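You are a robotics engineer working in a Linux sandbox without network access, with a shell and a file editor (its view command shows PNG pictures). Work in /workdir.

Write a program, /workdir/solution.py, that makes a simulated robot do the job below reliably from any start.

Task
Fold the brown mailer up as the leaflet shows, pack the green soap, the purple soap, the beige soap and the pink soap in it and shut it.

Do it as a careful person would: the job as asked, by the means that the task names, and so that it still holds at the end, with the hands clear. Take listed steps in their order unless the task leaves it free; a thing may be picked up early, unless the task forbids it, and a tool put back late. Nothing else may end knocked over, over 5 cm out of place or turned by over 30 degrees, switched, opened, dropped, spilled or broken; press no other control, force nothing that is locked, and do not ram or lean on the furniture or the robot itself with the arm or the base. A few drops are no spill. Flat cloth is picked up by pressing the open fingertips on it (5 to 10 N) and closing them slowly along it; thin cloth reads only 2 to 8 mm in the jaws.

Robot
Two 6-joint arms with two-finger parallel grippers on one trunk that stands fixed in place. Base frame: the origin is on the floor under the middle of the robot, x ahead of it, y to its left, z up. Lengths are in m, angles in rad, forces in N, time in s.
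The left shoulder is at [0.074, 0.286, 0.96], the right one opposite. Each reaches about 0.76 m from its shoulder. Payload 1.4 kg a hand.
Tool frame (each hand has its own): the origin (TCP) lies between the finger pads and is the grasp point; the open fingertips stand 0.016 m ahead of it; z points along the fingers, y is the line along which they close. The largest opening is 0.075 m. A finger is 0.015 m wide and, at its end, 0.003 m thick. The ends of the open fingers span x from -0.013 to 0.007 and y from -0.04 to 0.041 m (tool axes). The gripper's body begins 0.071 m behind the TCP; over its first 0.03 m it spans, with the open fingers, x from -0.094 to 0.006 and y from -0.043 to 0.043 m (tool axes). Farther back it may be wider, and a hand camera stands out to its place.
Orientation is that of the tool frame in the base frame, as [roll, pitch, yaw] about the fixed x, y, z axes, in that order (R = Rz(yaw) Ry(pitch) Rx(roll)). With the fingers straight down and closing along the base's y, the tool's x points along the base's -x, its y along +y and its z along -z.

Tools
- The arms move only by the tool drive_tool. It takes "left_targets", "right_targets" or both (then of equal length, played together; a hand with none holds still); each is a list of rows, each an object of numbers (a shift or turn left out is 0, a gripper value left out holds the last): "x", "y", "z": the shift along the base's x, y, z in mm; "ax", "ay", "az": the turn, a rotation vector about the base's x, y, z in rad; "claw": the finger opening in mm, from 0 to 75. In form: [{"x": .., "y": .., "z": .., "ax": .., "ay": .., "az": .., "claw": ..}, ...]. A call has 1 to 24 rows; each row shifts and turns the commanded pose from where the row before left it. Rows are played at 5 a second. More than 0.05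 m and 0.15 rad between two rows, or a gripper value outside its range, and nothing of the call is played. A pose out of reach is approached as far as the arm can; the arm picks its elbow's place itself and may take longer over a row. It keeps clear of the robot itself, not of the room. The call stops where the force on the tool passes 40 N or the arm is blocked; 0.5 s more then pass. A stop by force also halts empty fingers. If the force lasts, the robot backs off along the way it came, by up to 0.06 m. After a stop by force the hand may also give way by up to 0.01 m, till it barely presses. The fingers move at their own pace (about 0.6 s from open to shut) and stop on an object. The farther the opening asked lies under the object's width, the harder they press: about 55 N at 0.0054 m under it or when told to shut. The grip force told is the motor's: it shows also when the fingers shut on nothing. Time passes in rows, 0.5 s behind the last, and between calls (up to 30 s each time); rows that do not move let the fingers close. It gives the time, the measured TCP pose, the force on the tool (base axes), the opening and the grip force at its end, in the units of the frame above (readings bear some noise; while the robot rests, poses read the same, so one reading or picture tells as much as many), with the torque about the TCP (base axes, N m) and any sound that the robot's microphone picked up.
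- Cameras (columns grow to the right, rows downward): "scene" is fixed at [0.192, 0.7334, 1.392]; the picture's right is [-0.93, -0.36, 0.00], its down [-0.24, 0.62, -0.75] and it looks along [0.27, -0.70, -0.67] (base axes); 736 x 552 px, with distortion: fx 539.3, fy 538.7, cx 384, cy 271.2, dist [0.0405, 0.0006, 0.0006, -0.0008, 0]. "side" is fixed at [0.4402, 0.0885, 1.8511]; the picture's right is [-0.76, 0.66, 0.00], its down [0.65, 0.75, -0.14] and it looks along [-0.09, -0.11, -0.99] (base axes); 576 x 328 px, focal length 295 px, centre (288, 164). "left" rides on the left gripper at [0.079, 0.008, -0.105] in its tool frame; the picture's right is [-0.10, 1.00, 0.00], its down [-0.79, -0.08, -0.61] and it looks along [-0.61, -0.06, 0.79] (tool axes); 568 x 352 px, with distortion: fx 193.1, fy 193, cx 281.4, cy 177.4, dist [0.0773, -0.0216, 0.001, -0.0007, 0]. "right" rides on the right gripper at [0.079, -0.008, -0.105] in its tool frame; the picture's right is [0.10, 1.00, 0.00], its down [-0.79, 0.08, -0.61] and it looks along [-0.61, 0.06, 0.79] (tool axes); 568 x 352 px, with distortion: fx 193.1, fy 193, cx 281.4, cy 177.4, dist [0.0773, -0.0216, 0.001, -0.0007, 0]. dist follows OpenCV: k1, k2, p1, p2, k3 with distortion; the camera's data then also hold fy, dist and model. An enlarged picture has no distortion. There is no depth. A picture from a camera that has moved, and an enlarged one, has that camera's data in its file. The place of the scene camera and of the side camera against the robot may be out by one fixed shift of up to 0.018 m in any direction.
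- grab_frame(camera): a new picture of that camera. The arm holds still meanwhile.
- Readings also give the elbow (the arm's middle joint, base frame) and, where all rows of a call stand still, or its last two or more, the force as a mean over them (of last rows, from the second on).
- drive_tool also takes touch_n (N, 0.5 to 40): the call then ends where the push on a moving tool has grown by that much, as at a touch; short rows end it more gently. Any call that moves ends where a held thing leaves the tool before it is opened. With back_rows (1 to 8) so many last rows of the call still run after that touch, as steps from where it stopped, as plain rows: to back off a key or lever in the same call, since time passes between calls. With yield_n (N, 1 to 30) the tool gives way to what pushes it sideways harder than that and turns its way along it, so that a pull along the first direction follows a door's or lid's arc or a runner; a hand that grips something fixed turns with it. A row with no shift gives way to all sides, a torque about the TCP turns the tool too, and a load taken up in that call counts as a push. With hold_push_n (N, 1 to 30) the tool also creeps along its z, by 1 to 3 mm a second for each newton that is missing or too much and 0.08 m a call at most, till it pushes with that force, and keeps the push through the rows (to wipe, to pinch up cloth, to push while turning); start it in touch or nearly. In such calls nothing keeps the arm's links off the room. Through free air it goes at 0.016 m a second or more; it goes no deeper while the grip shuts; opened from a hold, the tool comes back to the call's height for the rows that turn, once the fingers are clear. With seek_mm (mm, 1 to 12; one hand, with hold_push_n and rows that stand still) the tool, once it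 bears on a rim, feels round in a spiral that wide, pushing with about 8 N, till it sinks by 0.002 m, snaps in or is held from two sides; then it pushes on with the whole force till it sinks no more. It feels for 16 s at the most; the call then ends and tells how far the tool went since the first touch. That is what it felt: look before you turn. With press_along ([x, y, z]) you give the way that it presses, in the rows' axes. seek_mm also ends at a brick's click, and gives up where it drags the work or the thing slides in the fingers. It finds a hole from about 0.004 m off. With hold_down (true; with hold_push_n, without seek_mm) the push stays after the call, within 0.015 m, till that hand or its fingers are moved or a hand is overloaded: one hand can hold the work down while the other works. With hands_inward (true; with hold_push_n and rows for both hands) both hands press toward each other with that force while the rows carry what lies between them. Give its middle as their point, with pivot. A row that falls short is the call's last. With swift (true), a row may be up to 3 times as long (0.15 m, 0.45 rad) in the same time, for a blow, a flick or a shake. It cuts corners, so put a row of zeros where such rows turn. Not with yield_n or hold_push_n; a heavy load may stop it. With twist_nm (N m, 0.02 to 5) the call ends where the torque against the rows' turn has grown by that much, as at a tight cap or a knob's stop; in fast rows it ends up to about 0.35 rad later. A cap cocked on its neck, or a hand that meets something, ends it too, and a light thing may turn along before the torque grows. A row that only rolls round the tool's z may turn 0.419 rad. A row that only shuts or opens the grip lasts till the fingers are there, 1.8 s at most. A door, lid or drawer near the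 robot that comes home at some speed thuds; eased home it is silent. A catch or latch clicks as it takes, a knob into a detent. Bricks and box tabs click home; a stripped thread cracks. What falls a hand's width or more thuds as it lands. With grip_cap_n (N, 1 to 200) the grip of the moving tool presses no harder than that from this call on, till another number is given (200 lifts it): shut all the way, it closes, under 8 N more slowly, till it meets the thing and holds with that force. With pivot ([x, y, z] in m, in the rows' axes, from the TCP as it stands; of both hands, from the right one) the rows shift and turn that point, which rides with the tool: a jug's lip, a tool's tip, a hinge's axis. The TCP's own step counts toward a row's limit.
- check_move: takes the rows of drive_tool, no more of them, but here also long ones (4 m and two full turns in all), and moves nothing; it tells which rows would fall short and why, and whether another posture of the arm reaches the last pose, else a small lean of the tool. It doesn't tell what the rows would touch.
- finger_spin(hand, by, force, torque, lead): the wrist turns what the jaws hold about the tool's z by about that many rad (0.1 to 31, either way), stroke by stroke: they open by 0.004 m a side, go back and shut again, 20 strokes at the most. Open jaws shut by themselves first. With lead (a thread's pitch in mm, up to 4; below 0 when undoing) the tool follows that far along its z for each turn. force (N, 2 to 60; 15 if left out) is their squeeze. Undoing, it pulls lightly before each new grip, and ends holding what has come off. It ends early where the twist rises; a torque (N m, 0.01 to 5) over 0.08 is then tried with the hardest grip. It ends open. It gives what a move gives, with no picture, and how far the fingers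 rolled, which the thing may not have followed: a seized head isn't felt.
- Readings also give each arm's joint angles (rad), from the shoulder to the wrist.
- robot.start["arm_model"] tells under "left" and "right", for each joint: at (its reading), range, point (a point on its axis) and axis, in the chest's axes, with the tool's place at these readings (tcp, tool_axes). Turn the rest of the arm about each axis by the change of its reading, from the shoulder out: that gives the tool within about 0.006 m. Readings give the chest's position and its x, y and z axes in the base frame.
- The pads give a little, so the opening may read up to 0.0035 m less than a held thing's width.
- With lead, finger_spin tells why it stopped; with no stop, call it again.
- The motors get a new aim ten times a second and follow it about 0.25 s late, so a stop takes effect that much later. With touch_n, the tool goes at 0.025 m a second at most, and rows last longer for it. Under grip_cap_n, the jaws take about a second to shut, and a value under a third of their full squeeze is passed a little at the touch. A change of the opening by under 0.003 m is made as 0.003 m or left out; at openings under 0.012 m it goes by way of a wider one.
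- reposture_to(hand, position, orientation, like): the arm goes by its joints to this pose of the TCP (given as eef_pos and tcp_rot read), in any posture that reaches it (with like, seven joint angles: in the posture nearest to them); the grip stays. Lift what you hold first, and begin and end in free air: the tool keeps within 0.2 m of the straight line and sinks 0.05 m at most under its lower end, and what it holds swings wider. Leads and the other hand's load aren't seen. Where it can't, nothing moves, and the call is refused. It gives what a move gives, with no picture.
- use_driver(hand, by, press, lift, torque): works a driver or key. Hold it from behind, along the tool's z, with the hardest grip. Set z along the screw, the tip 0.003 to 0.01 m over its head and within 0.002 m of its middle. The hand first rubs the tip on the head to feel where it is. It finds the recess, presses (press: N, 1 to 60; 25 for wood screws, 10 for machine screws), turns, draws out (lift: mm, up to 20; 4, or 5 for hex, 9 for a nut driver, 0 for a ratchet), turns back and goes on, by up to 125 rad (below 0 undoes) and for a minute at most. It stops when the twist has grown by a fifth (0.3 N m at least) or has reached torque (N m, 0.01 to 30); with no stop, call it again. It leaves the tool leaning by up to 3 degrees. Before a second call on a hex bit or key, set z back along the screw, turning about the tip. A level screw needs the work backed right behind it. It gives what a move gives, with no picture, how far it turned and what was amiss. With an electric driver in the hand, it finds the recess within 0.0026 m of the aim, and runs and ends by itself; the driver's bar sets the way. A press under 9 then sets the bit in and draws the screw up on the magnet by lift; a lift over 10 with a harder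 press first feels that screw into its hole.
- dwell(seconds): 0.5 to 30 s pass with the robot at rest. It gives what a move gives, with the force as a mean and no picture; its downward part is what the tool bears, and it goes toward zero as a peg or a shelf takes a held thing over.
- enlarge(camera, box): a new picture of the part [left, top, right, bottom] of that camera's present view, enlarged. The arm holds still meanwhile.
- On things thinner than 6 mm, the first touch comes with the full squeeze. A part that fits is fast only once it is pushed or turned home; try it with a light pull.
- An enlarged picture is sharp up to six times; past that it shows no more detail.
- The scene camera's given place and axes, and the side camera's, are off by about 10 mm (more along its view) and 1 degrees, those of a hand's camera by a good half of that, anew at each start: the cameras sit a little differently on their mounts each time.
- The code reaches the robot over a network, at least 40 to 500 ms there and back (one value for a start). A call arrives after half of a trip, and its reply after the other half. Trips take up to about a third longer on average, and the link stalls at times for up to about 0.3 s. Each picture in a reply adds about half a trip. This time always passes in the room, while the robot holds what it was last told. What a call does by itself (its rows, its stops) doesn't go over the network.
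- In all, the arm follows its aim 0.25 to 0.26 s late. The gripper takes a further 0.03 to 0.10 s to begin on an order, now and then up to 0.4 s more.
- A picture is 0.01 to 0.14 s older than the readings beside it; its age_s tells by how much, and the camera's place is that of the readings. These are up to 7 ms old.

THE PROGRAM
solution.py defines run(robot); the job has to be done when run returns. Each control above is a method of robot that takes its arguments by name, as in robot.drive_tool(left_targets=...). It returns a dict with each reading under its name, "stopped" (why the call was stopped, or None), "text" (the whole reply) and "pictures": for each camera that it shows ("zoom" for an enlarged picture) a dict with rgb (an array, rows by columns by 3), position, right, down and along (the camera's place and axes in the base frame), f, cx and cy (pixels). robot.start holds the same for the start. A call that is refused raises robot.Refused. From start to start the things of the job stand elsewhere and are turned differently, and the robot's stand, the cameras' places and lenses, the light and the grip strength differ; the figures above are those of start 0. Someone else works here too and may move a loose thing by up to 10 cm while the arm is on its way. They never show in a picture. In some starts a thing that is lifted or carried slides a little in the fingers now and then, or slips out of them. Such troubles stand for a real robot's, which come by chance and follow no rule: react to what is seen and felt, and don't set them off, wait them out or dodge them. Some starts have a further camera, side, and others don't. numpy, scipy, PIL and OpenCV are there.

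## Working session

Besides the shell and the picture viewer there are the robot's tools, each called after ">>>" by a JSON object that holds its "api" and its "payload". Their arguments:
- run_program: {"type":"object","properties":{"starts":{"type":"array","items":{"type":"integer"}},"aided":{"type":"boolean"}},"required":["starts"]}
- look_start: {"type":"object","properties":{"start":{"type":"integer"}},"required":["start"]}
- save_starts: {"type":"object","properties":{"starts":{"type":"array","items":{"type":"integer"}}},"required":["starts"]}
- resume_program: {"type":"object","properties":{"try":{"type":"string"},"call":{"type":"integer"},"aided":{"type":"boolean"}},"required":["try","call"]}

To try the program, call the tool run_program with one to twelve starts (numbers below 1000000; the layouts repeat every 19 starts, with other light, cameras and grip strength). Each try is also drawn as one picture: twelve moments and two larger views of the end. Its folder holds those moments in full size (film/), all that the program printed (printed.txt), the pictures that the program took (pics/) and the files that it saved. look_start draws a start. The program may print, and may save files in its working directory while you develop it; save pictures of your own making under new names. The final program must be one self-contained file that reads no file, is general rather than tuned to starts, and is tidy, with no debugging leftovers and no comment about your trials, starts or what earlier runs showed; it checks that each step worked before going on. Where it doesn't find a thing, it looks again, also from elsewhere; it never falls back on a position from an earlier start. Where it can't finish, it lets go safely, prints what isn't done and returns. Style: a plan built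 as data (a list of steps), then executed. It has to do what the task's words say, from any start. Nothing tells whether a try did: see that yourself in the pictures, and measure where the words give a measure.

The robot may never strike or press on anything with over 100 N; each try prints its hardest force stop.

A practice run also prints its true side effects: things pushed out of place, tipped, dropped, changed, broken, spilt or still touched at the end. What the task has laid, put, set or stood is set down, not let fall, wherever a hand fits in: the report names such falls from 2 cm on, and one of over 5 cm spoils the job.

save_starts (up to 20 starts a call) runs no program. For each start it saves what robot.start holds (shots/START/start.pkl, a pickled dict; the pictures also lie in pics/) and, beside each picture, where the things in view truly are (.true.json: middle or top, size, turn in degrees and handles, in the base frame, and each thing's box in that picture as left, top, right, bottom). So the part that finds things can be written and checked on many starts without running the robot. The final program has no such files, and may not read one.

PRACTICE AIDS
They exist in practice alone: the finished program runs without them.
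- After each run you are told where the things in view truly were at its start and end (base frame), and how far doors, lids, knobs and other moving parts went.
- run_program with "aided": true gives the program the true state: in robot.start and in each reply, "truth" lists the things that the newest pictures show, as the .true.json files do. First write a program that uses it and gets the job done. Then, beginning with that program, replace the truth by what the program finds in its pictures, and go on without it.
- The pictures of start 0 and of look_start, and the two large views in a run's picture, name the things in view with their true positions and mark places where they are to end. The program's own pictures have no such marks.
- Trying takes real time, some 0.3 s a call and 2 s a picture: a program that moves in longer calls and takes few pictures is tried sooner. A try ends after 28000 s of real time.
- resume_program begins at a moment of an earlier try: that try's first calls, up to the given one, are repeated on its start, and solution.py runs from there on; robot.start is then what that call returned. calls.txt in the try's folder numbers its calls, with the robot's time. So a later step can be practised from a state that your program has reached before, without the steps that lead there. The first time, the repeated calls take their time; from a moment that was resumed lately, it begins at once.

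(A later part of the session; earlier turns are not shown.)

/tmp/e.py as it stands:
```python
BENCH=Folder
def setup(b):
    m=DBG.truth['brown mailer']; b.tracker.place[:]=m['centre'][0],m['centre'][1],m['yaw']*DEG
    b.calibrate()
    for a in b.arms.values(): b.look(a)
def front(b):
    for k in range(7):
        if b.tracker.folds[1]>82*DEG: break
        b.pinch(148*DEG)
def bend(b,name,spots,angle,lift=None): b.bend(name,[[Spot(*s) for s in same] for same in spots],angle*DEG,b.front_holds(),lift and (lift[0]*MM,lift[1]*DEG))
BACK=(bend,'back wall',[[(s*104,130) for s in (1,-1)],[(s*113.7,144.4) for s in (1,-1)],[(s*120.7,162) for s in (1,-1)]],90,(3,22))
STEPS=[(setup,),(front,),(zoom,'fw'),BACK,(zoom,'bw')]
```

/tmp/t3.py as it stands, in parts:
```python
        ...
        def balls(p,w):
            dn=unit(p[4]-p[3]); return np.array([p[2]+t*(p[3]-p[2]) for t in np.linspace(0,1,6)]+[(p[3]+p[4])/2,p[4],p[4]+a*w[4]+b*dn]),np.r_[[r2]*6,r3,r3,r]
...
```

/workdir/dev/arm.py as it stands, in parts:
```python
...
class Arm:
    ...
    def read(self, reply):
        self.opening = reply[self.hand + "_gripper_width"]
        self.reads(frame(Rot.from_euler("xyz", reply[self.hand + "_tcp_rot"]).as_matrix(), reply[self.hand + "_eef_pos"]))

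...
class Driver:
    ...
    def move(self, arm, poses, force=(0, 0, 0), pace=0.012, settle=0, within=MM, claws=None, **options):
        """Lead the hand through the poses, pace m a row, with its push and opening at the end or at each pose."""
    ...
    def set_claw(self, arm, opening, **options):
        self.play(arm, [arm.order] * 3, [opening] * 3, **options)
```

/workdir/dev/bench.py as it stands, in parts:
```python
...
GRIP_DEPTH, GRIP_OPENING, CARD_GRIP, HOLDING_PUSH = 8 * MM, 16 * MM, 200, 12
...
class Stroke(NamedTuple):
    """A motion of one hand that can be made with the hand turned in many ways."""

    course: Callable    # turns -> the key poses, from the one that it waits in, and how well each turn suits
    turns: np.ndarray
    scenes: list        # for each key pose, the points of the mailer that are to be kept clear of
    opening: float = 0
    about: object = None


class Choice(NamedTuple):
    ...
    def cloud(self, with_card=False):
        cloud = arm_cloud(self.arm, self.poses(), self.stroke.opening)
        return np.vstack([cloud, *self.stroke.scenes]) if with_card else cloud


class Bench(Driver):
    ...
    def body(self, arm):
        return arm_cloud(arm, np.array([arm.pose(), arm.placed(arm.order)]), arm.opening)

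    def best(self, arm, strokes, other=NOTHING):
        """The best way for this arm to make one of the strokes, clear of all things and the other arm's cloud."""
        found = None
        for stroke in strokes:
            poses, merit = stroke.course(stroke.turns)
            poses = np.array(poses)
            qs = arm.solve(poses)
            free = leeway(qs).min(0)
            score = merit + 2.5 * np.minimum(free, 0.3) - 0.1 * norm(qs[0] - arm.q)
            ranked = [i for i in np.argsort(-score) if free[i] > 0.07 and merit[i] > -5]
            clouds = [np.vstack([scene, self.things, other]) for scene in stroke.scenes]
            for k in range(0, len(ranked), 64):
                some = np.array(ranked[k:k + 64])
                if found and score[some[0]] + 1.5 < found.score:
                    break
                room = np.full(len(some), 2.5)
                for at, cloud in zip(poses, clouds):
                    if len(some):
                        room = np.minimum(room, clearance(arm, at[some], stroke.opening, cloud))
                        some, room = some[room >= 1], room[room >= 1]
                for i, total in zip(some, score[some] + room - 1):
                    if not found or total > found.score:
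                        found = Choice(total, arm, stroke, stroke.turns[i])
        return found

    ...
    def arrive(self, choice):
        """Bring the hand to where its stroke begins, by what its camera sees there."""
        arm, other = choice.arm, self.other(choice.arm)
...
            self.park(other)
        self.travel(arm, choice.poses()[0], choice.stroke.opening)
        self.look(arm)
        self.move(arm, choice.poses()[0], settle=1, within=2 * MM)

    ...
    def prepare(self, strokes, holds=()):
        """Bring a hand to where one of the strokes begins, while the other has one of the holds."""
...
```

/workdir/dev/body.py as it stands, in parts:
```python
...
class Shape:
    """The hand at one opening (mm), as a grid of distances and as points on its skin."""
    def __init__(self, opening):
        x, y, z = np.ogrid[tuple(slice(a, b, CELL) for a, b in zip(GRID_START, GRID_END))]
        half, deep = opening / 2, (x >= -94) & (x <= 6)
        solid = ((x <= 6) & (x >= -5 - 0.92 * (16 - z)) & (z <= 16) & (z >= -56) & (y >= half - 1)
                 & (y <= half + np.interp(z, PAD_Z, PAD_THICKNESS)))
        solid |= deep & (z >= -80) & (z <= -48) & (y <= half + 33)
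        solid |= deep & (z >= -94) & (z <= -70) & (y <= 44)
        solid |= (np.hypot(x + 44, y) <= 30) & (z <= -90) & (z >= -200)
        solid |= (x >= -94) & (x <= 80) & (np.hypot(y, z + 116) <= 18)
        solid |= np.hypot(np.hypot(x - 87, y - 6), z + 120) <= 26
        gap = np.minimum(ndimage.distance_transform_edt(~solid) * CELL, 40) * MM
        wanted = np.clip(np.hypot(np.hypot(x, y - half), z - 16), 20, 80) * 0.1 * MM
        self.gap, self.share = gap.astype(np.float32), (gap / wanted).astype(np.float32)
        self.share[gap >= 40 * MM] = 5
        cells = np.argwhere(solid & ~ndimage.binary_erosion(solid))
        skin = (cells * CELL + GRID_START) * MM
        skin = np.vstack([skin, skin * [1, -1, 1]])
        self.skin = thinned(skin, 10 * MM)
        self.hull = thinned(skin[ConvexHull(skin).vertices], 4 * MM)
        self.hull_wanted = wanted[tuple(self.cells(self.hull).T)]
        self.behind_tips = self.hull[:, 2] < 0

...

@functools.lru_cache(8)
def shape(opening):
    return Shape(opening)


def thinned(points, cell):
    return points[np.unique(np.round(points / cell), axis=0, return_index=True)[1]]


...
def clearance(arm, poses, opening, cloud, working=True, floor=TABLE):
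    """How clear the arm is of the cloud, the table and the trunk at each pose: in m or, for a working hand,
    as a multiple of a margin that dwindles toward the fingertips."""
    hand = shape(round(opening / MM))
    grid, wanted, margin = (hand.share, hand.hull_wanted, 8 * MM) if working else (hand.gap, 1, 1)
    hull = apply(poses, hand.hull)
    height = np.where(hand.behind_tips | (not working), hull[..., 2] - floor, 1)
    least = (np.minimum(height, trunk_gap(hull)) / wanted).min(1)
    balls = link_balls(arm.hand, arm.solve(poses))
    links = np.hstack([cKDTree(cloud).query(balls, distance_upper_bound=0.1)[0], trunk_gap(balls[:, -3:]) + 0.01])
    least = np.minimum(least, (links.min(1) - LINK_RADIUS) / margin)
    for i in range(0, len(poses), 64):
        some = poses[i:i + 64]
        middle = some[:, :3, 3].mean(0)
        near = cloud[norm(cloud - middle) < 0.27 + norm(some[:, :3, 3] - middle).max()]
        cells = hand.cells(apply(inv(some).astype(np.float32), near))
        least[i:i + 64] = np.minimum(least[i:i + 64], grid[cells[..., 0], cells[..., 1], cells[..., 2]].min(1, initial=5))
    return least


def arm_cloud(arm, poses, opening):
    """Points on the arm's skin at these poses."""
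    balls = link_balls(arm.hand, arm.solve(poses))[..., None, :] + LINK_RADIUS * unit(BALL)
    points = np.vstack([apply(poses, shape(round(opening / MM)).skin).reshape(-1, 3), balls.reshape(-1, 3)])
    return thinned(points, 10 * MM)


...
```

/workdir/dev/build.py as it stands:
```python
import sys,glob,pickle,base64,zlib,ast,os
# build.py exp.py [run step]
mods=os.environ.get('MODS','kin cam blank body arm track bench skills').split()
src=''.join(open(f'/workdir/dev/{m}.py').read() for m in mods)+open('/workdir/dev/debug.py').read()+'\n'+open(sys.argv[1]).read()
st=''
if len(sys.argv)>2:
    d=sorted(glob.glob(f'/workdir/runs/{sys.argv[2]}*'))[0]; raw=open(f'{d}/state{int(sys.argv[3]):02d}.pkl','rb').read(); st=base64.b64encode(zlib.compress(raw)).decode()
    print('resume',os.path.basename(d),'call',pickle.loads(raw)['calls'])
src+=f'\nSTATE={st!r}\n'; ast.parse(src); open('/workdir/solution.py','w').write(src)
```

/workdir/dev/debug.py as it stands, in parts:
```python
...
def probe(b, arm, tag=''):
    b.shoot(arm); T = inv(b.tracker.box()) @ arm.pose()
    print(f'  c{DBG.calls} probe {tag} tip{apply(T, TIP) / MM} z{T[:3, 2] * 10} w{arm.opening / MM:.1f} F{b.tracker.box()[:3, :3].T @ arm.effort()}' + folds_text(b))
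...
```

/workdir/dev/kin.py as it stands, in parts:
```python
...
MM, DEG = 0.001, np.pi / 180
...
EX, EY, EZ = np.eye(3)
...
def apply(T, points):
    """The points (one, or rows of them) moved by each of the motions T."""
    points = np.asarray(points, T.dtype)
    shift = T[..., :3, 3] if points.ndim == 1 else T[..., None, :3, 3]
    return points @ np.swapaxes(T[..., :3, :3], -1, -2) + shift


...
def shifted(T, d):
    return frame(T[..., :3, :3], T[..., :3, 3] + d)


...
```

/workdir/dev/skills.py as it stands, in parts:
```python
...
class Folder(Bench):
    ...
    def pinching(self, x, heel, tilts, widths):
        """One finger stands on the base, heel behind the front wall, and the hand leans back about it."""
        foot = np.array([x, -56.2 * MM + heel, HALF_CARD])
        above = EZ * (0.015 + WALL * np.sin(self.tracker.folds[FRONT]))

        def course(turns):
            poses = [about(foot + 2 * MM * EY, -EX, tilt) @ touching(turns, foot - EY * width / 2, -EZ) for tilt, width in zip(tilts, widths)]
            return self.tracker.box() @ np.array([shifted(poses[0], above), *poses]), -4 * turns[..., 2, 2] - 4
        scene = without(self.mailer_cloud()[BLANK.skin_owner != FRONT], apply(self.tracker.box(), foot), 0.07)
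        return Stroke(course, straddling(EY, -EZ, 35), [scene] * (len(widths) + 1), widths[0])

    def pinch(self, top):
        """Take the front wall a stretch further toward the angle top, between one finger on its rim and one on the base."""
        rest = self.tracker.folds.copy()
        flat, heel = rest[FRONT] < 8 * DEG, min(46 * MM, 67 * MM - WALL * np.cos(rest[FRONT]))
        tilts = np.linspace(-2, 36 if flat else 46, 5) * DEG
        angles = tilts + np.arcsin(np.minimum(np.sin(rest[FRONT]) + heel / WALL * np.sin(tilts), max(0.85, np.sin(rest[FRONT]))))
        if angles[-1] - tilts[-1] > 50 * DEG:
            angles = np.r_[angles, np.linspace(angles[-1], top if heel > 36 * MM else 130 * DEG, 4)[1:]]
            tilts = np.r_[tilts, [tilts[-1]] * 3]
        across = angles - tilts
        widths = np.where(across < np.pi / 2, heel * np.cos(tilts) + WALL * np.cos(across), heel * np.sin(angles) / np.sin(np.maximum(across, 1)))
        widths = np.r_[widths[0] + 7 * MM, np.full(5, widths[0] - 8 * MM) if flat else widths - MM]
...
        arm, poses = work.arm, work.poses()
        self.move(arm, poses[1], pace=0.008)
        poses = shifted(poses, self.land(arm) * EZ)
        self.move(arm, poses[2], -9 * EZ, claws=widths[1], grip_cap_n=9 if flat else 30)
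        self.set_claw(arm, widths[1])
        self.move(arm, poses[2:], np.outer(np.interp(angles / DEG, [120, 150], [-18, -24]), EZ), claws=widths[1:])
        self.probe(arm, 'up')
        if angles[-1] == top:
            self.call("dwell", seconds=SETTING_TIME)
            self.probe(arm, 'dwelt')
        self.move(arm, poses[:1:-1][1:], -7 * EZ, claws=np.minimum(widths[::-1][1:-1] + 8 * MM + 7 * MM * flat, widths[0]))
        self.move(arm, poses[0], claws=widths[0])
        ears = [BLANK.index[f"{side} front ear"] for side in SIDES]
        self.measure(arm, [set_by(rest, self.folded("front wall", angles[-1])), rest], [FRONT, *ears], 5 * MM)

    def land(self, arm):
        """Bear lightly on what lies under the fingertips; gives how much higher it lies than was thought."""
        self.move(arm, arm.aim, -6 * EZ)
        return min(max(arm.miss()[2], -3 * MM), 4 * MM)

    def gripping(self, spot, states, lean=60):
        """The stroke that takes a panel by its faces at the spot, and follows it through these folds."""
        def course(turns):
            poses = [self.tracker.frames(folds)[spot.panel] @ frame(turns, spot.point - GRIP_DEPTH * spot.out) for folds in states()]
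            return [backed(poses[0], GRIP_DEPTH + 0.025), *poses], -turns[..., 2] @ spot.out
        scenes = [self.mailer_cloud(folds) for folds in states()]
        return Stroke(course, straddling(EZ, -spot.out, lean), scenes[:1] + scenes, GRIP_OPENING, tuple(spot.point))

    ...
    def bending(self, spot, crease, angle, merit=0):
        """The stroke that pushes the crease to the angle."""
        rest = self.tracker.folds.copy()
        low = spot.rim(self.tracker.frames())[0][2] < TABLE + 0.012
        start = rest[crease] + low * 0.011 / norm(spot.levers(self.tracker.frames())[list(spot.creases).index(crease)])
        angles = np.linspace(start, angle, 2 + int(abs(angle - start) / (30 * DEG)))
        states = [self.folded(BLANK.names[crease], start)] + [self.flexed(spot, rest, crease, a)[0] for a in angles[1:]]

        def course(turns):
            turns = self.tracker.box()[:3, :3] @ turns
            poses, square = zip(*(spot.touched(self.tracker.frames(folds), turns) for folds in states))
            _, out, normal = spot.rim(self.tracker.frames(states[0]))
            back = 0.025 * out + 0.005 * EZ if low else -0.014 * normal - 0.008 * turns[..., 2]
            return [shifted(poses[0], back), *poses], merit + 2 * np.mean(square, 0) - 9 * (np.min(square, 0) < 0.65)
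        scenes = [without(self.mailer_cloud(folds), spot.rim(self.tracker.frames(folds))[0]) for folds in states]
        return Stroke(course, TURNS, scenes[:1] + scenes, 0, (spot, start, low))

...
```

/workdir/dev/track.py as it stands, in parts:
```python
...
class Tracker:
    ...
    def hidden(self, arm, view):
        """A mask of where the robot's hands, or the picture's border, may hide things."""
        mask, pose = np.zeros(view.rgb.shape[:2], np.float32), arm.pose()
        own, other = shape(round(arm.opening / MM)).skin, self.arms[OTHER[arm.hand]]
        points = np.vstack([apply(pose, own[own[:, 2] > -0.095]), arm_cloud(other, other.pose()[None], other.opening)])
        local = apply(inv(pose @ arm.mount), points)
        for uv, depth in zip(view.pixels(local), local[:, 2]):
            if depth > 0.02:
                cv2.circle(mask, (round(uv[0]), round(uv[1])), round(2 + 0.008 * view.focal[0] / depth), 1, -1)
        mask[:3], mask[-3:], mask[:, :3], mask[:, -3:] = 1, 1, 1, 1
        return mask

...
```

>>> {"api": "resume_program", "payload": {"try": "024_start11", "call": 18, "aided": true}}

```text
start 11: the program ran to its end; ended at 72 s after 39 calls; force stops 0; side effects: none; picture: runs/033_start11/film.png
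truly, at the start (base frame, m): brown mailer middle [0.373, 0.154, 0.741], turned -109.0 degrees; green soap middle [0.428, -0.239, 0.754], turned 149.0 degrees; brown mailer inside top [0.377, 0.152, 0.742], turned -109.0 degrees; purple soap middle [0.358, -0.204, 0.754], turned 152.0 degrees; beige soap middle [0.396, -0.303, 0.754], turned 155.0 degrees; pink soap middle [0.326, -0.269, 0.754], turned 158.0 degrees; green soap tray middle [0.377, -0.254, 0.745], turned 154.0 degrees; brown mailer right front ear middle [0.261, 0.077, 0.741], turned to -0.0 degrees (shut 90.0, open 0.0); brown mailer right wall top middle [0.327, 0.019, 0.741], turned to 0.0 degrees (shut 90.0, open 0.0); brown mailer right inner wall middle [0.318, -0.008, 0.741], turned to 0.0 degrees (shut 90.0, open 0.0); brown mailer right outer wall middle [0.337, 0.046, 0.741], turned to -0.0 degrees (shut 90.0, open 0.0); brown mailer right back ear middle [0.415, 0.024, 0.741], turned to 0.0 degrees (shut 90.0, open 0.0); brown mailer front wall middle [0.295, 0.18, 0.741], turned to 0.0 degrees (shut 90.0, open 0.0); brown mailer back wall middle [0.451, 0.127, 0.741], turned to -0.0 degrees (shut 90.0, open 0.0); brown mailer right lid wing middle [0.498, 0.009, 0.741], turned to 0.0 degrees (shut 90.0, open 0.0); brown mailer left front ear middle [0.332, 0.283, 0.741], turned to -0.0 degrees (shut 90.0, open 0.0)
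truly, at the end (base frame, m): brown mailer middle [0.371, 0.153, 0.741], turned -109.0 degrees; green soap middle [0.428, -0.239, 0.754], turned 149.0 degrees; brown mailer inside top [0.375, 0.152, 0.743], turned -109.0 degrees; purple soap middle [0.358, -0.204, 0.754], turned 152.0 degrees; beige soap middle [0.396, -0.303, 0.754], turned 155.0 degrees; pink soap middle [0.326, -0.269, 0.754], turned 158.0 degrees; brown mailer right front ear middle [0.262, 0.075, 0.753], turned to 0.0 degrees (shut 90.0, open 0.0); brown mailer front wall middle [0.296, 0.178, 0.754], turned to 29.0 degrees (shut 90.0, open 0.0); brown mailer right outer wall middle [0.334, 0.045, 0.741], turned to 0.2 degrees (shut 90.0, open 0.0); brown mailer right wall top middle [0.325, 0.018, 0.741], turned to 0.0 degrees (shut 90.0, open 0.0); brown mailer right inner wall middle [0.316, -0.009, 0.742], turned to 0.0 degrees (shut 90.0, open 0.0); brown mailer left front ear middle [0.332, 0.281, 0.753], turned to 0.0 degrees (shut 90.0, open 0.0); brown mailer right back ear middle [0.413, 0.024, 0.741], turned to 0.1 degrees (shut 90.0, open 0.0); brown mailer back wall middle [0.449, 0.126, 0.741], turned to 0.0 degrees (shut 90.0, open 0.0); brown mailer left outer wall middle [0.407, 0.26, 0.741], turned to 0.0 degrees (shut 90.0, open 0.0); brown mailer left wall top middle [0.417, 0.288, 0.741], turned to 0.0 degrees (shut 90.0, open 0.0)
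truly, parts that move: brown mailer right front ear turns from 90 (shut) to 0 (open) degrees: -0 at the start, -0 to -0 on the way, 0 at the end; brown mailer right wall top turns from 90 (shut) to 0 (open) degrees: 0 at the start, 0 to 0 on the way, 0 at the end; brown mailer right inner wall turns from 90 (shut) to 0 (open) degrees: 0 at the start, 0 to 0 on the way, 0 at the end; brown mailer right outer wall turns from 90 (shut) to 0 (open) degrees: -0 at the start, -0 to 0.2 on the way, 0.2 at the end; brown mailer right back ear turns from 90 (shut) to 0 (open) degrees: 0 at the start, 0 to 0.1 on the way, 0.1 at the end; brown mailer front wall turns from 90 (shut) to 0 (open) degrees: 0 at the start, 0 to 62.7 on the way, 29 at the end; brown mailer back wall turns from 90 (shut) to 0 (open) degrees: -0 at the start, -0 to -0 on the way, 0 at the end; brown mailer right lid wing turns from 90 (shut) to 0 (open) degrees: 0 at the start, 0 to 0 on the way, 0 at the end
== 1 c18 t0 real0 cpu0 front
  c18 arrive r s1.9 z[-3  0 -9] x[ 9  0 -3]
  c20 look r 0.87/170 d6.9 tip[ 63.1 -88.7  12.8] F[-1.7  0.1 -5.1] M(373, 154, 741, -109, 0) est[ 377.7  153.6 -108.6]
  c28 probe up tip[ 53.  -69.   21.8] z[-3.3 -5.4 -7.7] w57.7 F[  1.3   2.  -13.9] fw=0~0(6) M(372, 154, 741, -109, 0) est[ 377.7  153.6 -108.6]
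  c31 look r 0.86/156 d0.3 tip[ 58.8 -80.9   8.5] F[1.7 0.7 7.5] fw=6~1(6)
  c31 arrive r s2.0 z[-3  0 -9] x[ 9  0 -3]
  c33 look r 0.86/162 d0.4 tip[ 58.5 -79.8  13.5] F[2.  0.8 7.5]
  c41 probe up tip[ 51.7 -70.1  21.8] z[-3.4 -5.4 -7.7] w58.5 F[  1.7   2.3 -13.6] fw=6~1(12)
  c44 look r 0.87/167 d0.7 tip[ 56.9 -80.4  15.3] F[2.  0.6 7.3] fw=12~1(12)
  c44 arrive r s1.1 z[-3  0 -9] x[ 9  0 -3]
  c46 look r 0.88/182 d0.2 tip[ 56.2 -78.6  20. ] F[ 1.9 -0.   7. ]
  c54 probe up tip[ 51.2 -61.4  24.9] z[-3.3 -6.6 -6.7] w56.8 F[  1.    2.6 -14.1] fw=12~1(63) M(371, 154, 741, -109, 0) est[ 377.5  153.  -108.9]
  c57 look r 0.84/180 d1.9 tip[ 54.3 -78.6  22.1] F[1.8 0.2 6.6] fw=29~1(29) M(371, 153, 741, -109, 0) est[ 375.5  153.2 -108.6]
Traceback (most recent call last):
  File "solution.py", line 1306, in run
    try: step[0](b, *step[1:])
         ~~~~~~~^^^^^^^^^^^^^^
  File "solution.py", line 1320, in front
    b.pinch(148*DEG)
    ~~~~~~~^^^^^^^^^
  File "solution.py", line 1119, in pinch
    work = self.prepare([self.pinching(x * MM, heel, np.r_[tilts[0], tilts], widths + 6 * MM * flat * (np.arange(len(widths)) > 0)) for x in (25, -25, 55, -55)])
  File "solution.py", line 1006, in prepare
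    work, hold = self.plan(strokes, holds)
                 ~~~~~~~~~^^^^^^^^^^^^^^^^
  File "solution.py", line 994, in plan
    raise Trouble("no hand gets there")
<run_path>.Trouble: no hand gets there

== end c57 t72 real65
```

```bash
cd /workdir && python3 - <<'E'
s=open('dev/body.py').read()
s=s.replace('''@functools.lru_cache(8)
def shape(opening):
    return Shape(opening)
''','''@functools.cache
def shape_at(opening):
    return Shape(opening)


def shape(opening):
    return shape_at(4 * round(opening / MM / 4))
''').replace("shape(round(opening / MM))","shape(opening)").replace("gap.astype(np.float32), (gap / wanted).astype(np.float32)","gap.astype(np.float16), (gap / wanted).astype(np.float16)")
s=s.replace('''def arm_cloud(arm, poses, opening):
    """Points on the arm's skin at these poses."""''','''def arm_cloud(arm, poses, openings):
    """Points on the arm's skin at these poses."""''').replace('''    points = np.vstack([apply(poses, shape(opening).skin).reshape(-1, 3), balls.reshape(-1, 3)])
    return thinned(points, 10 * MM)''','''    hands = [apply(pose, shape(opening).skin) for pose, opening in zip(poses, np.broadcast_to(openings, len(poses)))]
    return thinned(np.vstack([*hands, balls.reshape(-1, 3)]), 10 * MM)''')
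open('dev/body.py','w').write(s)
s=open('dev/track.py').read()
s=s.replace("shape(round(arm.opening / MM))","shape(arm.opening)")
open('dev/track.py','w').write(s)
s=open('dev/bench.py').read()
s=s.replace("    opening: float = 0\n","    openings: list\n").replace("arm_cloud(self.arm, self.poses(), self.stroke.opening)","arm_cloud(self.arm, self.poses(), self.stroke.openings)")
s=s.replace("for at, cloud in zip(poses, clouds):","for at, opening, cloud in zip(poses, stroke.openings, clouds):").replace("at[some], stroke.opening, cloud","at[some], opening, cloud").replace("choice.poses()[0], choice.stroke.opening)","choice.poses()[0], choice.stroke.openings[0])")
open('dev/bench.py','w').write(s)
s=open('dev/skills.py').read()
s=s.replace("[scene] * (len(widths) + 1), widths[0])","[scene] * (len(widths) + 1), [widths[0], *widths])")
s=s.replace("scenes[:1] + scenes, GRIP_OPENING, tuple","scenes[:1] + scenes, [GRIP_OPENING] * (len(scenes) + 1), tuple").replace("scenes[:1] + scenes, 0, (spot","scenes[:1] + scenes, [0] * (len(scenes) + 1), (spot")
a=s.index("        widths = np.r_[widths[0] + 7"); b=s.index("        self.probe(arm, 'up')")
s=s[:a]+'''        widths = np.r_[widths[0] + 7 * MM, widths - MM]
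        work = self.prepare([self.pinching(x * MM, heel, np.r_[tilts[0], tilts], widths) for x in (25, -25, 55, -55)])
        arm, poses = work.arm, work.poses()
        self.move(arm, poses[1], pace=0.008)
        poses = shifted(poses, self.land(arm) * EZ)
        self.move(arm, poses[2], -9 * EZ, claws=widths[1] - 5 * MM * flat, grip_cap_n=9 if flat else 30)
        self.set_claw(arm, arm.claw)
        if flat:
            self.move(arm, poses[2], -20 * EZ)
            self.set_claw(arm, widths[1] - 14 * MM, grip_cap_n=6)
            print('    w',arm.opening)
        self.move(arm, poses[2:], np.outer(np.interp(angles / DEG, [120, 150], [-20, -24]), EZ), claws=None if flat else widths[1:])
'''+s[b:]
s=s.replace("widths[::-1][1:-1] + 8 * MM + 7 * MM * flat","widths[::-1][1:-1] + 8 * MM")
open('dev/skills.py','w').write(s)
E
python3 dev/build.py /tmp/e.py 024 1
```

```text
resume 024_start11 call 18
```

>>> {"api": "resume_program", "payload": {"try": "024_start11", "call": 18, "aided": true}}

```text
start 11: the program ran to its end; ended at 135 s after 66 calls; force stops 0; side effects: sampler front is still touched; sampler left front ear is still touched; picture: runs/034_start11/film.png
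truly, at the start (base frame, m): brown mailer middle [0.373, 0.154, 0.741], turned -109.0 degrees; green soap middle [0.428, -0.239, 0.754], turned 149.0 degrees; brown mailer inside top [0.377, 0.152, 0.742], turned -109.0 degrees; purple soap middle [0.358, -0.204, 0.754], turned 152.0 degrees; beige soap middle [0.396, -0.303, 0.754], turned 155.0 degrees; pink soap middle [0.326, -0.269, 0.754], turned 158.0 degrees; green soap tray middle [0.377, -0.254, 0.745], turned 154.0 degrees; brown mailer right front ear middle [0.261, 0.077, 0.741], turned to -0.0 degrees (shut 90.0, open 0.0); brown mailer right wall top middle [0.327, 0.019, 0.741], turned to 0.0 degrees (shut 90.0, open 0.0); brown mailer right inner wall middle [0.318, -0.008, 0.741], turned to 0.0 degrees (shut 90.0, open 0.0); brown mailer right outer wall middle [0.337, 0.046, 0.741], turned to -0.0 degrees (shut 90.0, open 0.0); brown mailer right back ear middle [0.415, 0.024, 0.741], turned to 0.0 degrees (shut 90.0, open 0.0); brown mailer front wall middle [0.295, 0.18, 0.741], turned to 0.0 degrees (shut 90.0, open 0.0); brown mailer back wall middle [0.451, 0.127, 0.741], turned to -0.0 degrees (shut 90.0, open 0.0); brown mailer right lid wing middle [0.498, 0.009, 0.741], turned to 0.0 degrees (shut 90.0, open 0.0); brown mailer left front ear middle [0.332, 0.283, 0.741], turned to -0.0 degrees (shut 90.0, open 0.0)
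truly, at the end (base frame, m): brown mailer middle [0.372, 0.149, 0.741], turned -108.0 degrees; green soap middle [0.428, -0.239, 0.754], turned 149.0 degrees; brown mailer inside top [0.375, 0.148, 0.743], turned -108.0 degrees; purple soap middle [0.358, -0.204, 0.754], turned 152.0 degrees; beige soap middle [0.396, -0.303, 0.754], turned 155.0 degrees; pink soap middle [0.326, -0.269, 0.754], turned 158.0 degrees; brown mailer left front ear middle [0.348, 0.272, 0.766], turned to -3.4 degrees (shut 90.0, open 0.0); brown mailer front wall middle [0.315, 0.168, 0.767], turned to 82.6 degrees (shut 90.0, open 0.0); brown mailer left outer wall middle [0.407, 0.257, 0.741], turned to 0.0 degrees (shut 90.0, open 0.0); brown mailer left wall top middle [0.416, 0.285, 0.741], turned to 0.0 degrees (shut 90.0, open 0.0); brown mailer left inner wall middle [0.425, 0.312, 0.741], turned to 0.0 degrees (shut 90.0, open 0.0); brown mailer left back ear middle [0.483, 0.227, 0.741], turned to 0.0 degrees (shut 90.0, open 0.0); brown mailer back wall middle [0.45, 0.123, 0.741], turned to -0.0 degrees (shut 90.0, open 0.0); brown mailer right front ear middle [0.277, 0.066, 0.765], turned to -11.4 degrees (shut 90.0, open 0.0); brown mailer right outer wall middle [0.336, 0.041, 0.741], turned to 0.0 degrees (shut 90.0, open 0.0); brown mailer right wall top middle [0.327, 0.014, 0.741], turned to -0.0 degrees (shut 90.0, open 0.0)
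truly, parts that move: brown mailer right front ear turns from 90 (shut) to 0 (open) degrees: -0 at the start, -25.3 to -0 on the way, -11.4 at the end; brown mailer right wall top turns from 90 (shut) to 0 (open) degrees: 0 at the start, 0 to 0 on the way, -0 at the end; brown mailer right inner wall turns from 90 (shut) to 0 (open) degrees: 0 at the start, 0 to 0 on the way, -0 at the end; brown mailer right outer wall turns from 90 (shut) to 0 (open) degrees: -0 at the start, -0 to 0.1 on the way, 0 at the end; brown mailer right back ear turns from 90 (shut) to 0 (open) degrees: 0 at the start, 0 to 0 on the way, 0 at the end; brown mailer front wall turns from 90 (shut) to 0 (open) degrees: 0 at the start, 0 to 148.6 on the way, 82.6 at the end; brown mailer back wall turns from 90 (shut) to 0 (open) degrees: -0 at the start, -0 to -0 on the way, -0 at the end; brown mailer right lid wing turns from 90 (shut) to 0 (open) degrees: 0 at the start, 0 to 0 on the way, 0 at the end
.6 7.4] fw=17~1(17)
  c33 arrive r s1.8 z[-4  0 -9] x[ 9  0 -4]
  c35 look r 0.91/213 d0.6 tip[ 57.1 -76.7  26.6] F[-0.1  0.1  3.3]
  c43 probe up tip[ 53.1 -60.   25. ] z[-4.1 -6.5 -6.5] w54.6 F[  1.2   2.5 -16.5] fw=17~1(67)
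  c46 look r 0.87/226 d1.3 tip[ 52.7 -78.7  32.7] F[2.2 0.3 6.3] fw=31~1(32) M(372, 153, 741, -109, 0) est[ 377.2  152.8 -108.6]
  c46 arrive r s1.7 z[-4  0 -9] x[ 9  0 -4]
  c48 look r 0.86/230 d0.7 tip[ 56.3 -77.4  39.6] F[ 2.4 -0.   7.5]
  c56 probe up tip[ 52.7 -40.5  12.5] z[-4.2 -6.5 -6.3] w17.9 F[  1.2   1.5 -19.3] fw=32~1(129) M(371, 154, 741, -109, 0) est[ 377.4  152.6 -108.6]
  c59 look r 0.86/220 d1.6 tip[ 53.5 -72.2  44.8] F[2.1 0.2 6. ] fw=64~1(66) M(372, 152, 741, -108, 0) est[ 377.2  151.7 -108.2]
  c59 arrive r s1.1 z[-5  0 -9] x[ 9  0 -5]
  c61 look r 0.88/239 d0.4 tip[ 24.5 -48.7  66. ] F[-2.1  0.2 -3. ]
  c69 probe up tip[ 22.8 -18.2  14.8] z[-5.  -6.2 -6.1] w23.2 F[  1.1   0.9 -21.8] fw=64~1(149) rfe=-1~1(-23) lfe=0~1(-23) M(370, 153, 741, -109, 0) est[ 377.1  151.9 -108.1]
  c71 probe dwelt tip[ 22.8 -18.8  14.8] z[-4.9 -6.2 -6. ] w22.1 F[  0.5   0.8 -22.5] fw=64~1(146) rfe=-1~1(-25) lfe=0~1(-25)
  c74 look r 0.86/207 d3.4 tip[ 21.5 -52.3  63.7] F[ 2.5 -0.3  6. ] fw=82~1(85) rfe=-9~1(-11) lfe=0~8(-11) M(372, 149, 741, -108, 0) est[ 378.   149.  -107.8]
== 2 c74 t117 real128 cpu4 zoom fw
  c76 zoom fw
== 3 c76 t117 real129 cpu4 bend back wall 90 (3, 22)
  c76 arrive l s1.9 z[ 4  1 -9] x[ 9 -1  4]
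  c79 look l 0.95/166 d3.3 tip[-64.4 -64.5  57.7] F[-0.1  1.4  0.3]
  c84 arrive r s2.1 z[-7  3 -7] x[-4 -9  0]
n.py", line 1201, in bend
    work = self.prepare([self.bending(spot, crease, angle, -0.5 * k) for k, same in enumerate(spots) for spot in same], holds)
  File "solution.py", line 1015, in prepare
    self.arrive(work)
    ~~~~~~~~~~~^^^^^^
  File "solution.py", line 1287, in arrive
    return _arrive(self, c, *a, **k)
  File "solution.py", line 959, in arrive
    self.travel(arm, choice.poses()[0], choice.stroke.openings[0])
    ~~~~~~~~~~~^^^^^^^^^^^^^^^^^^^^^^^^^^^^^^^^^^^^^^^^^^^^^^^^^^^
  File "solution.py", line 941, in travel
    way = self.way_to(arm, goal, opening)
  File "solution.py", line 936, in way_to
    return route(arm, goal, max(opening, arm.claw), np.vstack([self.mailer_cloud(), self.things]), self.body(self.other(arm)))
  File "solution.py", line 464, in route
    raise Trouble(f"no free way for the {arm.hand} hand")
<run_path>.Trouble: no free way for the right hand

== end c84 t135 real147
```

```bash
cd /workdir && wc -l dev/*.py && cat dev/blank.py dev/bench.py
```

```text
  169 dev/arm.py
  188 dev/bench.py
  108 dev/blank.py
  134 dev/body.py
    9 dev/build.py
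   63 dev/cam.py
   91 dev/debug.py
   11 dev/e0.py
   46 dev/e1.py
   39 dev/e2.py
   32 dev/e3.py
  159 dev/kin.py
   14 dev/lib.py
   11 dev/mont.py
   10 dev/plot.py
   26 dev/show.py
  211 dev/skills.py
  195 dev/track.py
 1516 total



# ---------------------------------------------------------------- the mailer

HALF_CARD = 1 * MM
SIDES = {"right": 1, "left": -1}
ENDS = {"back": 1, "front": -1}
SLOT = [(79.1, 17.8), (83.3, 17.8), (83.3, 41.5), (79.1, 41.5)]


def mirrored(half):
    """A panel's outline from its half at x > 0."""
    return half + [(-x, y) for x, y in half[::-1]]


def cut_panels():
    """The flat blank in mm, x to its right, y to its lid: name -> (parent, crease point, outward way, outline)."""
    arc = np.linspace(0, np.pi / 2, 6)
    notch = [(11 * np.cos(a), -108.3 + 11 * np.sin(a)) for a in arc[:-1]]
    corner = [(49.8 + 23 * np.cos(a), 241.6 + 23 * np.sin(a)) for a in arc]
    panels = {
        "base": (None, None, None, mirrored([(87.1, -56.2), (87.1, 56.2)])),
        "front wall": ("base", (0, -56.2), (0, -1), mirrored([(84, -56.2), (84, -108.3)] + notch)),
        "back wall": ("base", (0, 56.2), (0, 1), mirrored([(84, 56.2), (84, 108.3)])),
        "lid": ("back wall", (0, 108.3), (0, 1), mirrored([(76.8, 108.3), (76.8, 217.6)])),
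        "tuck flap": ("lid", (0, 217.6), (0, 1), mirrored([(72.8, 217.6)] + corner)),
    }
    ear = [(84, 58.8), (132, 58.8), (136, 62.8), (136, 90.8), (112, 104.8), (84, 106.3)]
    wing = [(76.8, 110.8), (84, 112.3), (91, 115.7), (98, 122.1), (105.8, 131.5), (113.7, 144.4), (120.7, 157.3),
            (120.7, 196.8), (76.8, 212.1)]
    inner = [(145.5, 53.6), (195.3, 50.5), (195.3, 40.5), (197.7, 38.5), (197.7, 21), (195.3, 19)]
    for side, s in SIDES.items():
        def add(name, parent, half, both=False, end=1):
            points = half + [(x, -y) for x, y in half[::-1]] if both else half
            panels[f"{side} {name}"] = (parent, (s * half[0][0], 0), (s, 0), [(s * x, end * y) for x, y in points])
        for end, e in ENDS.items():
            add(f"{end} ear", f"{end} wall", ear, end=e)
        add("outer wall", "base", [(87.1, 57), (139.5, 57)], True)
        add("wall top", f"{side} outer wall", [(139.5, 54), (145.5, 53.6)], True)
        add("inner wall", f"{side} wall top", inner, True)
        add("wing", "lid", wing)
    return panels


class Blank:
    """The blank's shape: its panels and creases, with points on the panels' rims and faces."""

    def __init__(self):
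        panels = cut_panels()
        self.names = list(panels)
        self.index = {name: i for i, name in enumerate(self.names)}
        self.parent = [self.index.get(p[0]) for p in panels.values()]
        self.crease = np.array([[*(p[1] or (0, 0)), 0] for p in panels.values()]) * MM
        self.outward = np.array([[*(p[2] or (1, 0)), 0] for p in panels.values()], float)
        self.axis = np.cross(self.outward, EZ)
        self.carries = np.eye(len(panels), dtype=bool)
        for i, parent in list(enumerate(self.parent))[1:]:
            self.carries[:, i] |= self.carries[:, parent]
        self.outline = [np.array([[x, y, 0] for x, y in p[3]]) * MM for p in panels.values()]
        slots = [np.array([[s * x, e * y, 0] for x, y in SLOT]) * MM for s in (1, -1) for e in (1, -1)]
        self.map = np.full((1200, 1200), -1, np.int16)
        rim = []
        for i, outline in list(enumerate(self.outline)) + [(-1, slot) for slot in slots]:
            cv2.fillPoly(self.map, [np.round((outline[:, :2] * 2000 + 600) * 16).astype(np.int32)], i, shift=4)
            after = np.roll(outline, -1, 0)
            turn = np.sign(np.cross(outline, after)[:, 2].sum() * (i + 0.5))
            for a, b in zip(outline, after):
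                count = int(norm(b - a) / (4 * MM) + 0.3)
                rim += [(a + (k + 0.5) / count * (b - a), np.cross(unit(b - a), EZ) * turn, max(i, 0)) for k in range(count)]
        self.points, self.normals, self.owner = map(np.array, zip(*rim))
        self.beyond = self.panel_at(self.points + self.normals * 0.9 * MM)
        self.hinged = np.array([np.sum((self.owner == i) & (self.beyond == p)) * 4 * MM + 1e-9 for i, p in enumerate(self.parent)])
        grid = np.stack(np.meshgrid(np.arange(-200, 201, 8), np.arange(-108, 270, 8), [0]), -1).reshape(-1, 3) * MM
        self.face = grid[self.panel_at(grid) >= 0]
        self.skin = np.vstack([self.points, self.face])
        self.skin_owner = np.r_[self.owner, self.panel_at(self.face)]

    def panel_at(self, flat):
        cell = np.clip(np.round(flat[..., :2] * 2000 + 600), 0, 1199).astype(int)
        return self.map[cell[..., 1], cell[..., 0]]

    def frames(self, pose, angles):
        """For each panel, the motion from the flat drawing to its place."""
        out = [pose]
        for i in range(1, len(self.names)):
            out.append(out[self.parent[i]] @ about(self.crease[i], self.axis[i], angles[i]))
        return np.array(out)

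    def hinges(self, frames):
        """A point on each crease, and each crease's direction."""
        return turned(frames[:, :3, :3], self.crease) + frames[:, :3, 3], turned(frames[:, :3, :3], self.axis)

    def cloud(self, frames):
        T = frames[self.skin_owner]
        return turned(T[:, :3, :3], self.skin) + T[:, :3, 3]

    def hits(self, frames, eye, points):
        """For each panel and each ray from eye through a point: how far it goes to meet the panel (1: the point)."""
        R, p = frames[:, :3, :3], frames[:, :3, 3]
        start = np.einsum("ki,kij->kj", eye - p, R)[:, None]
        ways = (points - eye) @ R
        far = -start[..., 2] / np.where(np.abs(ways[..., 2]) < 1e-9, 1e-9, ways[..., 2])
        met = self.panel_at(start + far[..., None] * ways) == np.arange(len(frames))[:, None]
        return np.where(met & (far > 0), far, np.inf)


BLANK = Blank()


# ---------------------------------------------------------------- choosing hands and postures

TURNS = np.array([rot(EZ * way) @ rot(EY * tilt) @ rot(EZ * roll) @ axes(-EZ, -EX)
                  for tilt in np.arange(0, 73, 12) * DEG
                  for way in np.arange(0, 360 if tilt else 1, 22.5) * DEG
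                  for roll in np.arange(0, 360, 22.5) * DEG])
PARKED = {hand: frame(axes(-EZ, -EX), (0.3, 0.45 * side, 1.0)) for hand, side in zip(HANDS, (1, -1))}
TIP_MIDDLE = np.array([0.5, 0, 16]) * MM
NOTHING = np.array([[0, 0, -9.0]])
GRIP_DEPTH, GRIP_OPENING, CARD_GRIP, HOLDING_PUSH = 8 * MM, 16 * MM, 200, 12


def finger_corners(depth):
    """Corners of the shut fingers, at their end and depth behind it, from the middle of their end."""
    return np.array([[x, side * (1.65 * MM + 0.176 * d), -d] for d in (0, depth)
                     for x in (5.5 * MM, -5.5 * MM - 0.92 * d) for side in (1, -1)])


def touching(turns, point, way, depth=0):
    """Tool poses whose shut fingers end at the point and reach just as far along the way as it lies."""
    ahead = (np.swapaxes(turns @ finger_corners(depth).T, -1, -2) * way[..., None, :]).sum(-1).max(-1)
    return frame(turns, point - turns @ TIP_MIDDLE - way * ahead[..., None])


def straddling(across, inward, most):
    """Turns of a hand that closes along across, with its fingers within an angle of inward."""
    return np.array([rot(across * lean) @ axes(inward, np.cross(across, inward) * flip)
                     for lean in np.arange(-most, most + 1, 5) * DEG for flip in (1, -1)])


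def backed(poses, distance):
    return shifted(poses, -distance * poses[..., :3, 2])


def without(cloud, points, radius=0.02):
    return cloud[norm(cloud[:, None] - np.reshape(points, (-1, 3))).min(1) > radius]


class Stroke(NamedTuple):
    """A motion of one hand that can be made with the hand turned in many ways."""

    course: Callable    # turns -> the key poses, from the one that it waits in, and how well each turn suits
    turns: np.ndarray
    scenes: list        # for each key pose, the points of the mailer that are to be kept clear of
    openings: list
    about: object = None


class Choice(NamedTuple):
    score: float
    arm: Arm
    stroke: Stroke
    turn: np.ndarray

    def poses(self):
        return np.array(self.stroke.course(self.turn)[0])

    def cloud(self, with_card=False):
        cloud = arm_cloud(self.arm, self.poses(), self.stroke.openings)
        return np.vstack([cloud, *self.stroke.scenes]) if with_card else cloud


class Bench(Driver):
    """Both arms at the table, with what is known of the things on it."""

    def __init__(self, robot):
        super().__init__(robot)
        self.tracker = Tracker(self.arms)
        self.things = NOTHING

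    def look(self, arm, guesses=({},)):
        return self.tracker.update(arm, self.shoot(arm), guesses)

    def mailer_cloud(self, folds=None):
        return BLANK.cloud(self.tracker.frames(folds))

    def body(self, arm):
        return arm_cloud(arm, np.array([arm.pose(), arm.placed(arm.order)]), arm.opening)

    def best(self, arm, strokes, other=NOTHING):
        """The best way for this arm to make one of the strokes, clear of all things and the other arm's cloud."""
        found = None
        for stroke in strokes:
            poses, merit = stroke.course(stroke.turns)
            poses = np.array(poses)
            qs = arm.solve(poses)
            free = leeway(qs).min(0)
            score = merit + 2.5 * np.minimum(free, 0.3) - 0.1 * norm(qs[0] - arm.q)
            ranked = [i for i in np.argsort(-score) if free[i] > 0.07 and merit[i] > -5]
            clouds = [np.vstack([scene, self.things, other]) for scene in stroke.scenes]
            for k in range(0, len(ranked), 64):
                some = np.array(ranked[k:k + 64])
                if found and score[some[0]] + 1.5 < found.score:
                    break
                room = np.full(len(some), 2.5)
                for at, opening, cloud in zip(poses, stroke.openings, clouds):
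                    if len(some):
                        room = np.minimum(room, clearance(arm, at[some], opening, cloud))
                        some, room = some[room >= 1], room[room >= 1]
                for i, total in zip(some, score[some] + room - 1):
                    if not found or total > found.score:
                        found = Choice(total, arm, stroke, stroke.turns[i])
        return found

    def way_to(self, arm, goal, opening):
        return route(arm, goal, max(opening, arm.claw), np.vstack([self.mailer_cloud(), self.things]), self.body(self.other(arm)))

    def travel(self, arm, goal, opening):
        """Take the hand to the goal through free air; the other hand makes way if it has to."""
        try:
            way = self.way_to(arm, goal, opening)
        except Trouble:
            if self.other(arm).holds:
                raise
            self.park(self.other(arm))
            way = self.way_to(arm, goal, opening)
        arm.claw, before = opening, arm.q
        self.move(arm, way, pace=0.03)
        arm.learn_lags(before)

    def park(self, arm):
        self.move(arm, self.way_to(arm, PARKED[arm.hand], arm.claw), pace=0.035)

    def arrive(self, choice):
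        """Bring the hand to where its stroke begins, by what its camera sees there."""
        arm, other = choice.arm, self.other(choice.arm)
        if not other.holds and clearance(other, other.pose()[None], other.claw, choice.cloud(True), False)[0] < 0.03:
            self.park(other)
        self.travel(arm, choice.poses()[0], choice.stroke.openings[0])
        self.look(arm)
        self.move(arm, choice.poses()[0], settle=1, within=2 * MM)

    def let_go(self):
        for arm in self.arms.values():
            if arm.holds:
                arm.holds = None
                self.move(arm, arm.aim)
                self.withdraw(arm)

    def withdraw(self, arm):
        """Open the hand and draw it back from the card."""
        self.set_claw(arm, GRIP_OPENING)
        self.move(arm, backed(arm.aim, GRIP_DEPTH + 0.025), pace=0.015)
        self.tracker.doubt(2 * MM, 1.5 * DEG)

    def grasp(self, choice):
        """Close the hand on the card; the light mailer falls in with it."""
        arm = choice.arm
        self.arrive(choice)
        self.move(arm, choice.poses()[1], pace=0.008, settle=1)
        self.set_claw(arm, 0, grip_cap_n=CARD_GRIP)
        self.tracker.doubt(2 * MM, 1.5 * DEG)

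    def plan(self, strokes, holds):
        """The best hand and posture for one of the strokes, and for one of the holds by the other hand."""
        pairs = []
        for arm in self.arms.values():
            for stroke in strokes:
                work = self.best(arm, [stroke])
                hold = work and self.best(self.other(arm), holds, work.cloud(True))
                if work and holds and not hold:
                    fingers = shape(0).skin[shape(0).skin[:, 2] > -0.04]
                    hold = self.best(self.other(arm), holds, np.vstack([*apply(work.poses(), fingers), *work.stroke.scenes]))
                    work = hold and self.best(arm, [stroke], hold.cloud())
                if work:
                    pairs.append((work.score + (0.5 * hold.score if hold else 0), work, hold))
        if not pairs:
            raise Trouble("no hand gets there")
        return max(pairs, key=lambda pair: pair[0])[1:]

    def prepare(self, strokes, holds=()):
        """Bring a hand to where one of the strokes begins, while the other has one of the holds."""
        for arm in self.arms.values():
            if arm.holds in [hold.about for hold in holds]:
                work = self.best(self.other(arm), strokes, self.body(arm))
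                if work:
                    self.arrive(work)
                    return work
        self.let_go()
        work, hold = self.plan(strokes, holds)
        if hold:
            self.grasp(hold)
            self.move(hold.arm, hold.poses()[1:], -HOLDING_PUSH * EZ)
            hold.arm.holds = hold.stroke.about
        self.arrive(work)
        return work
```

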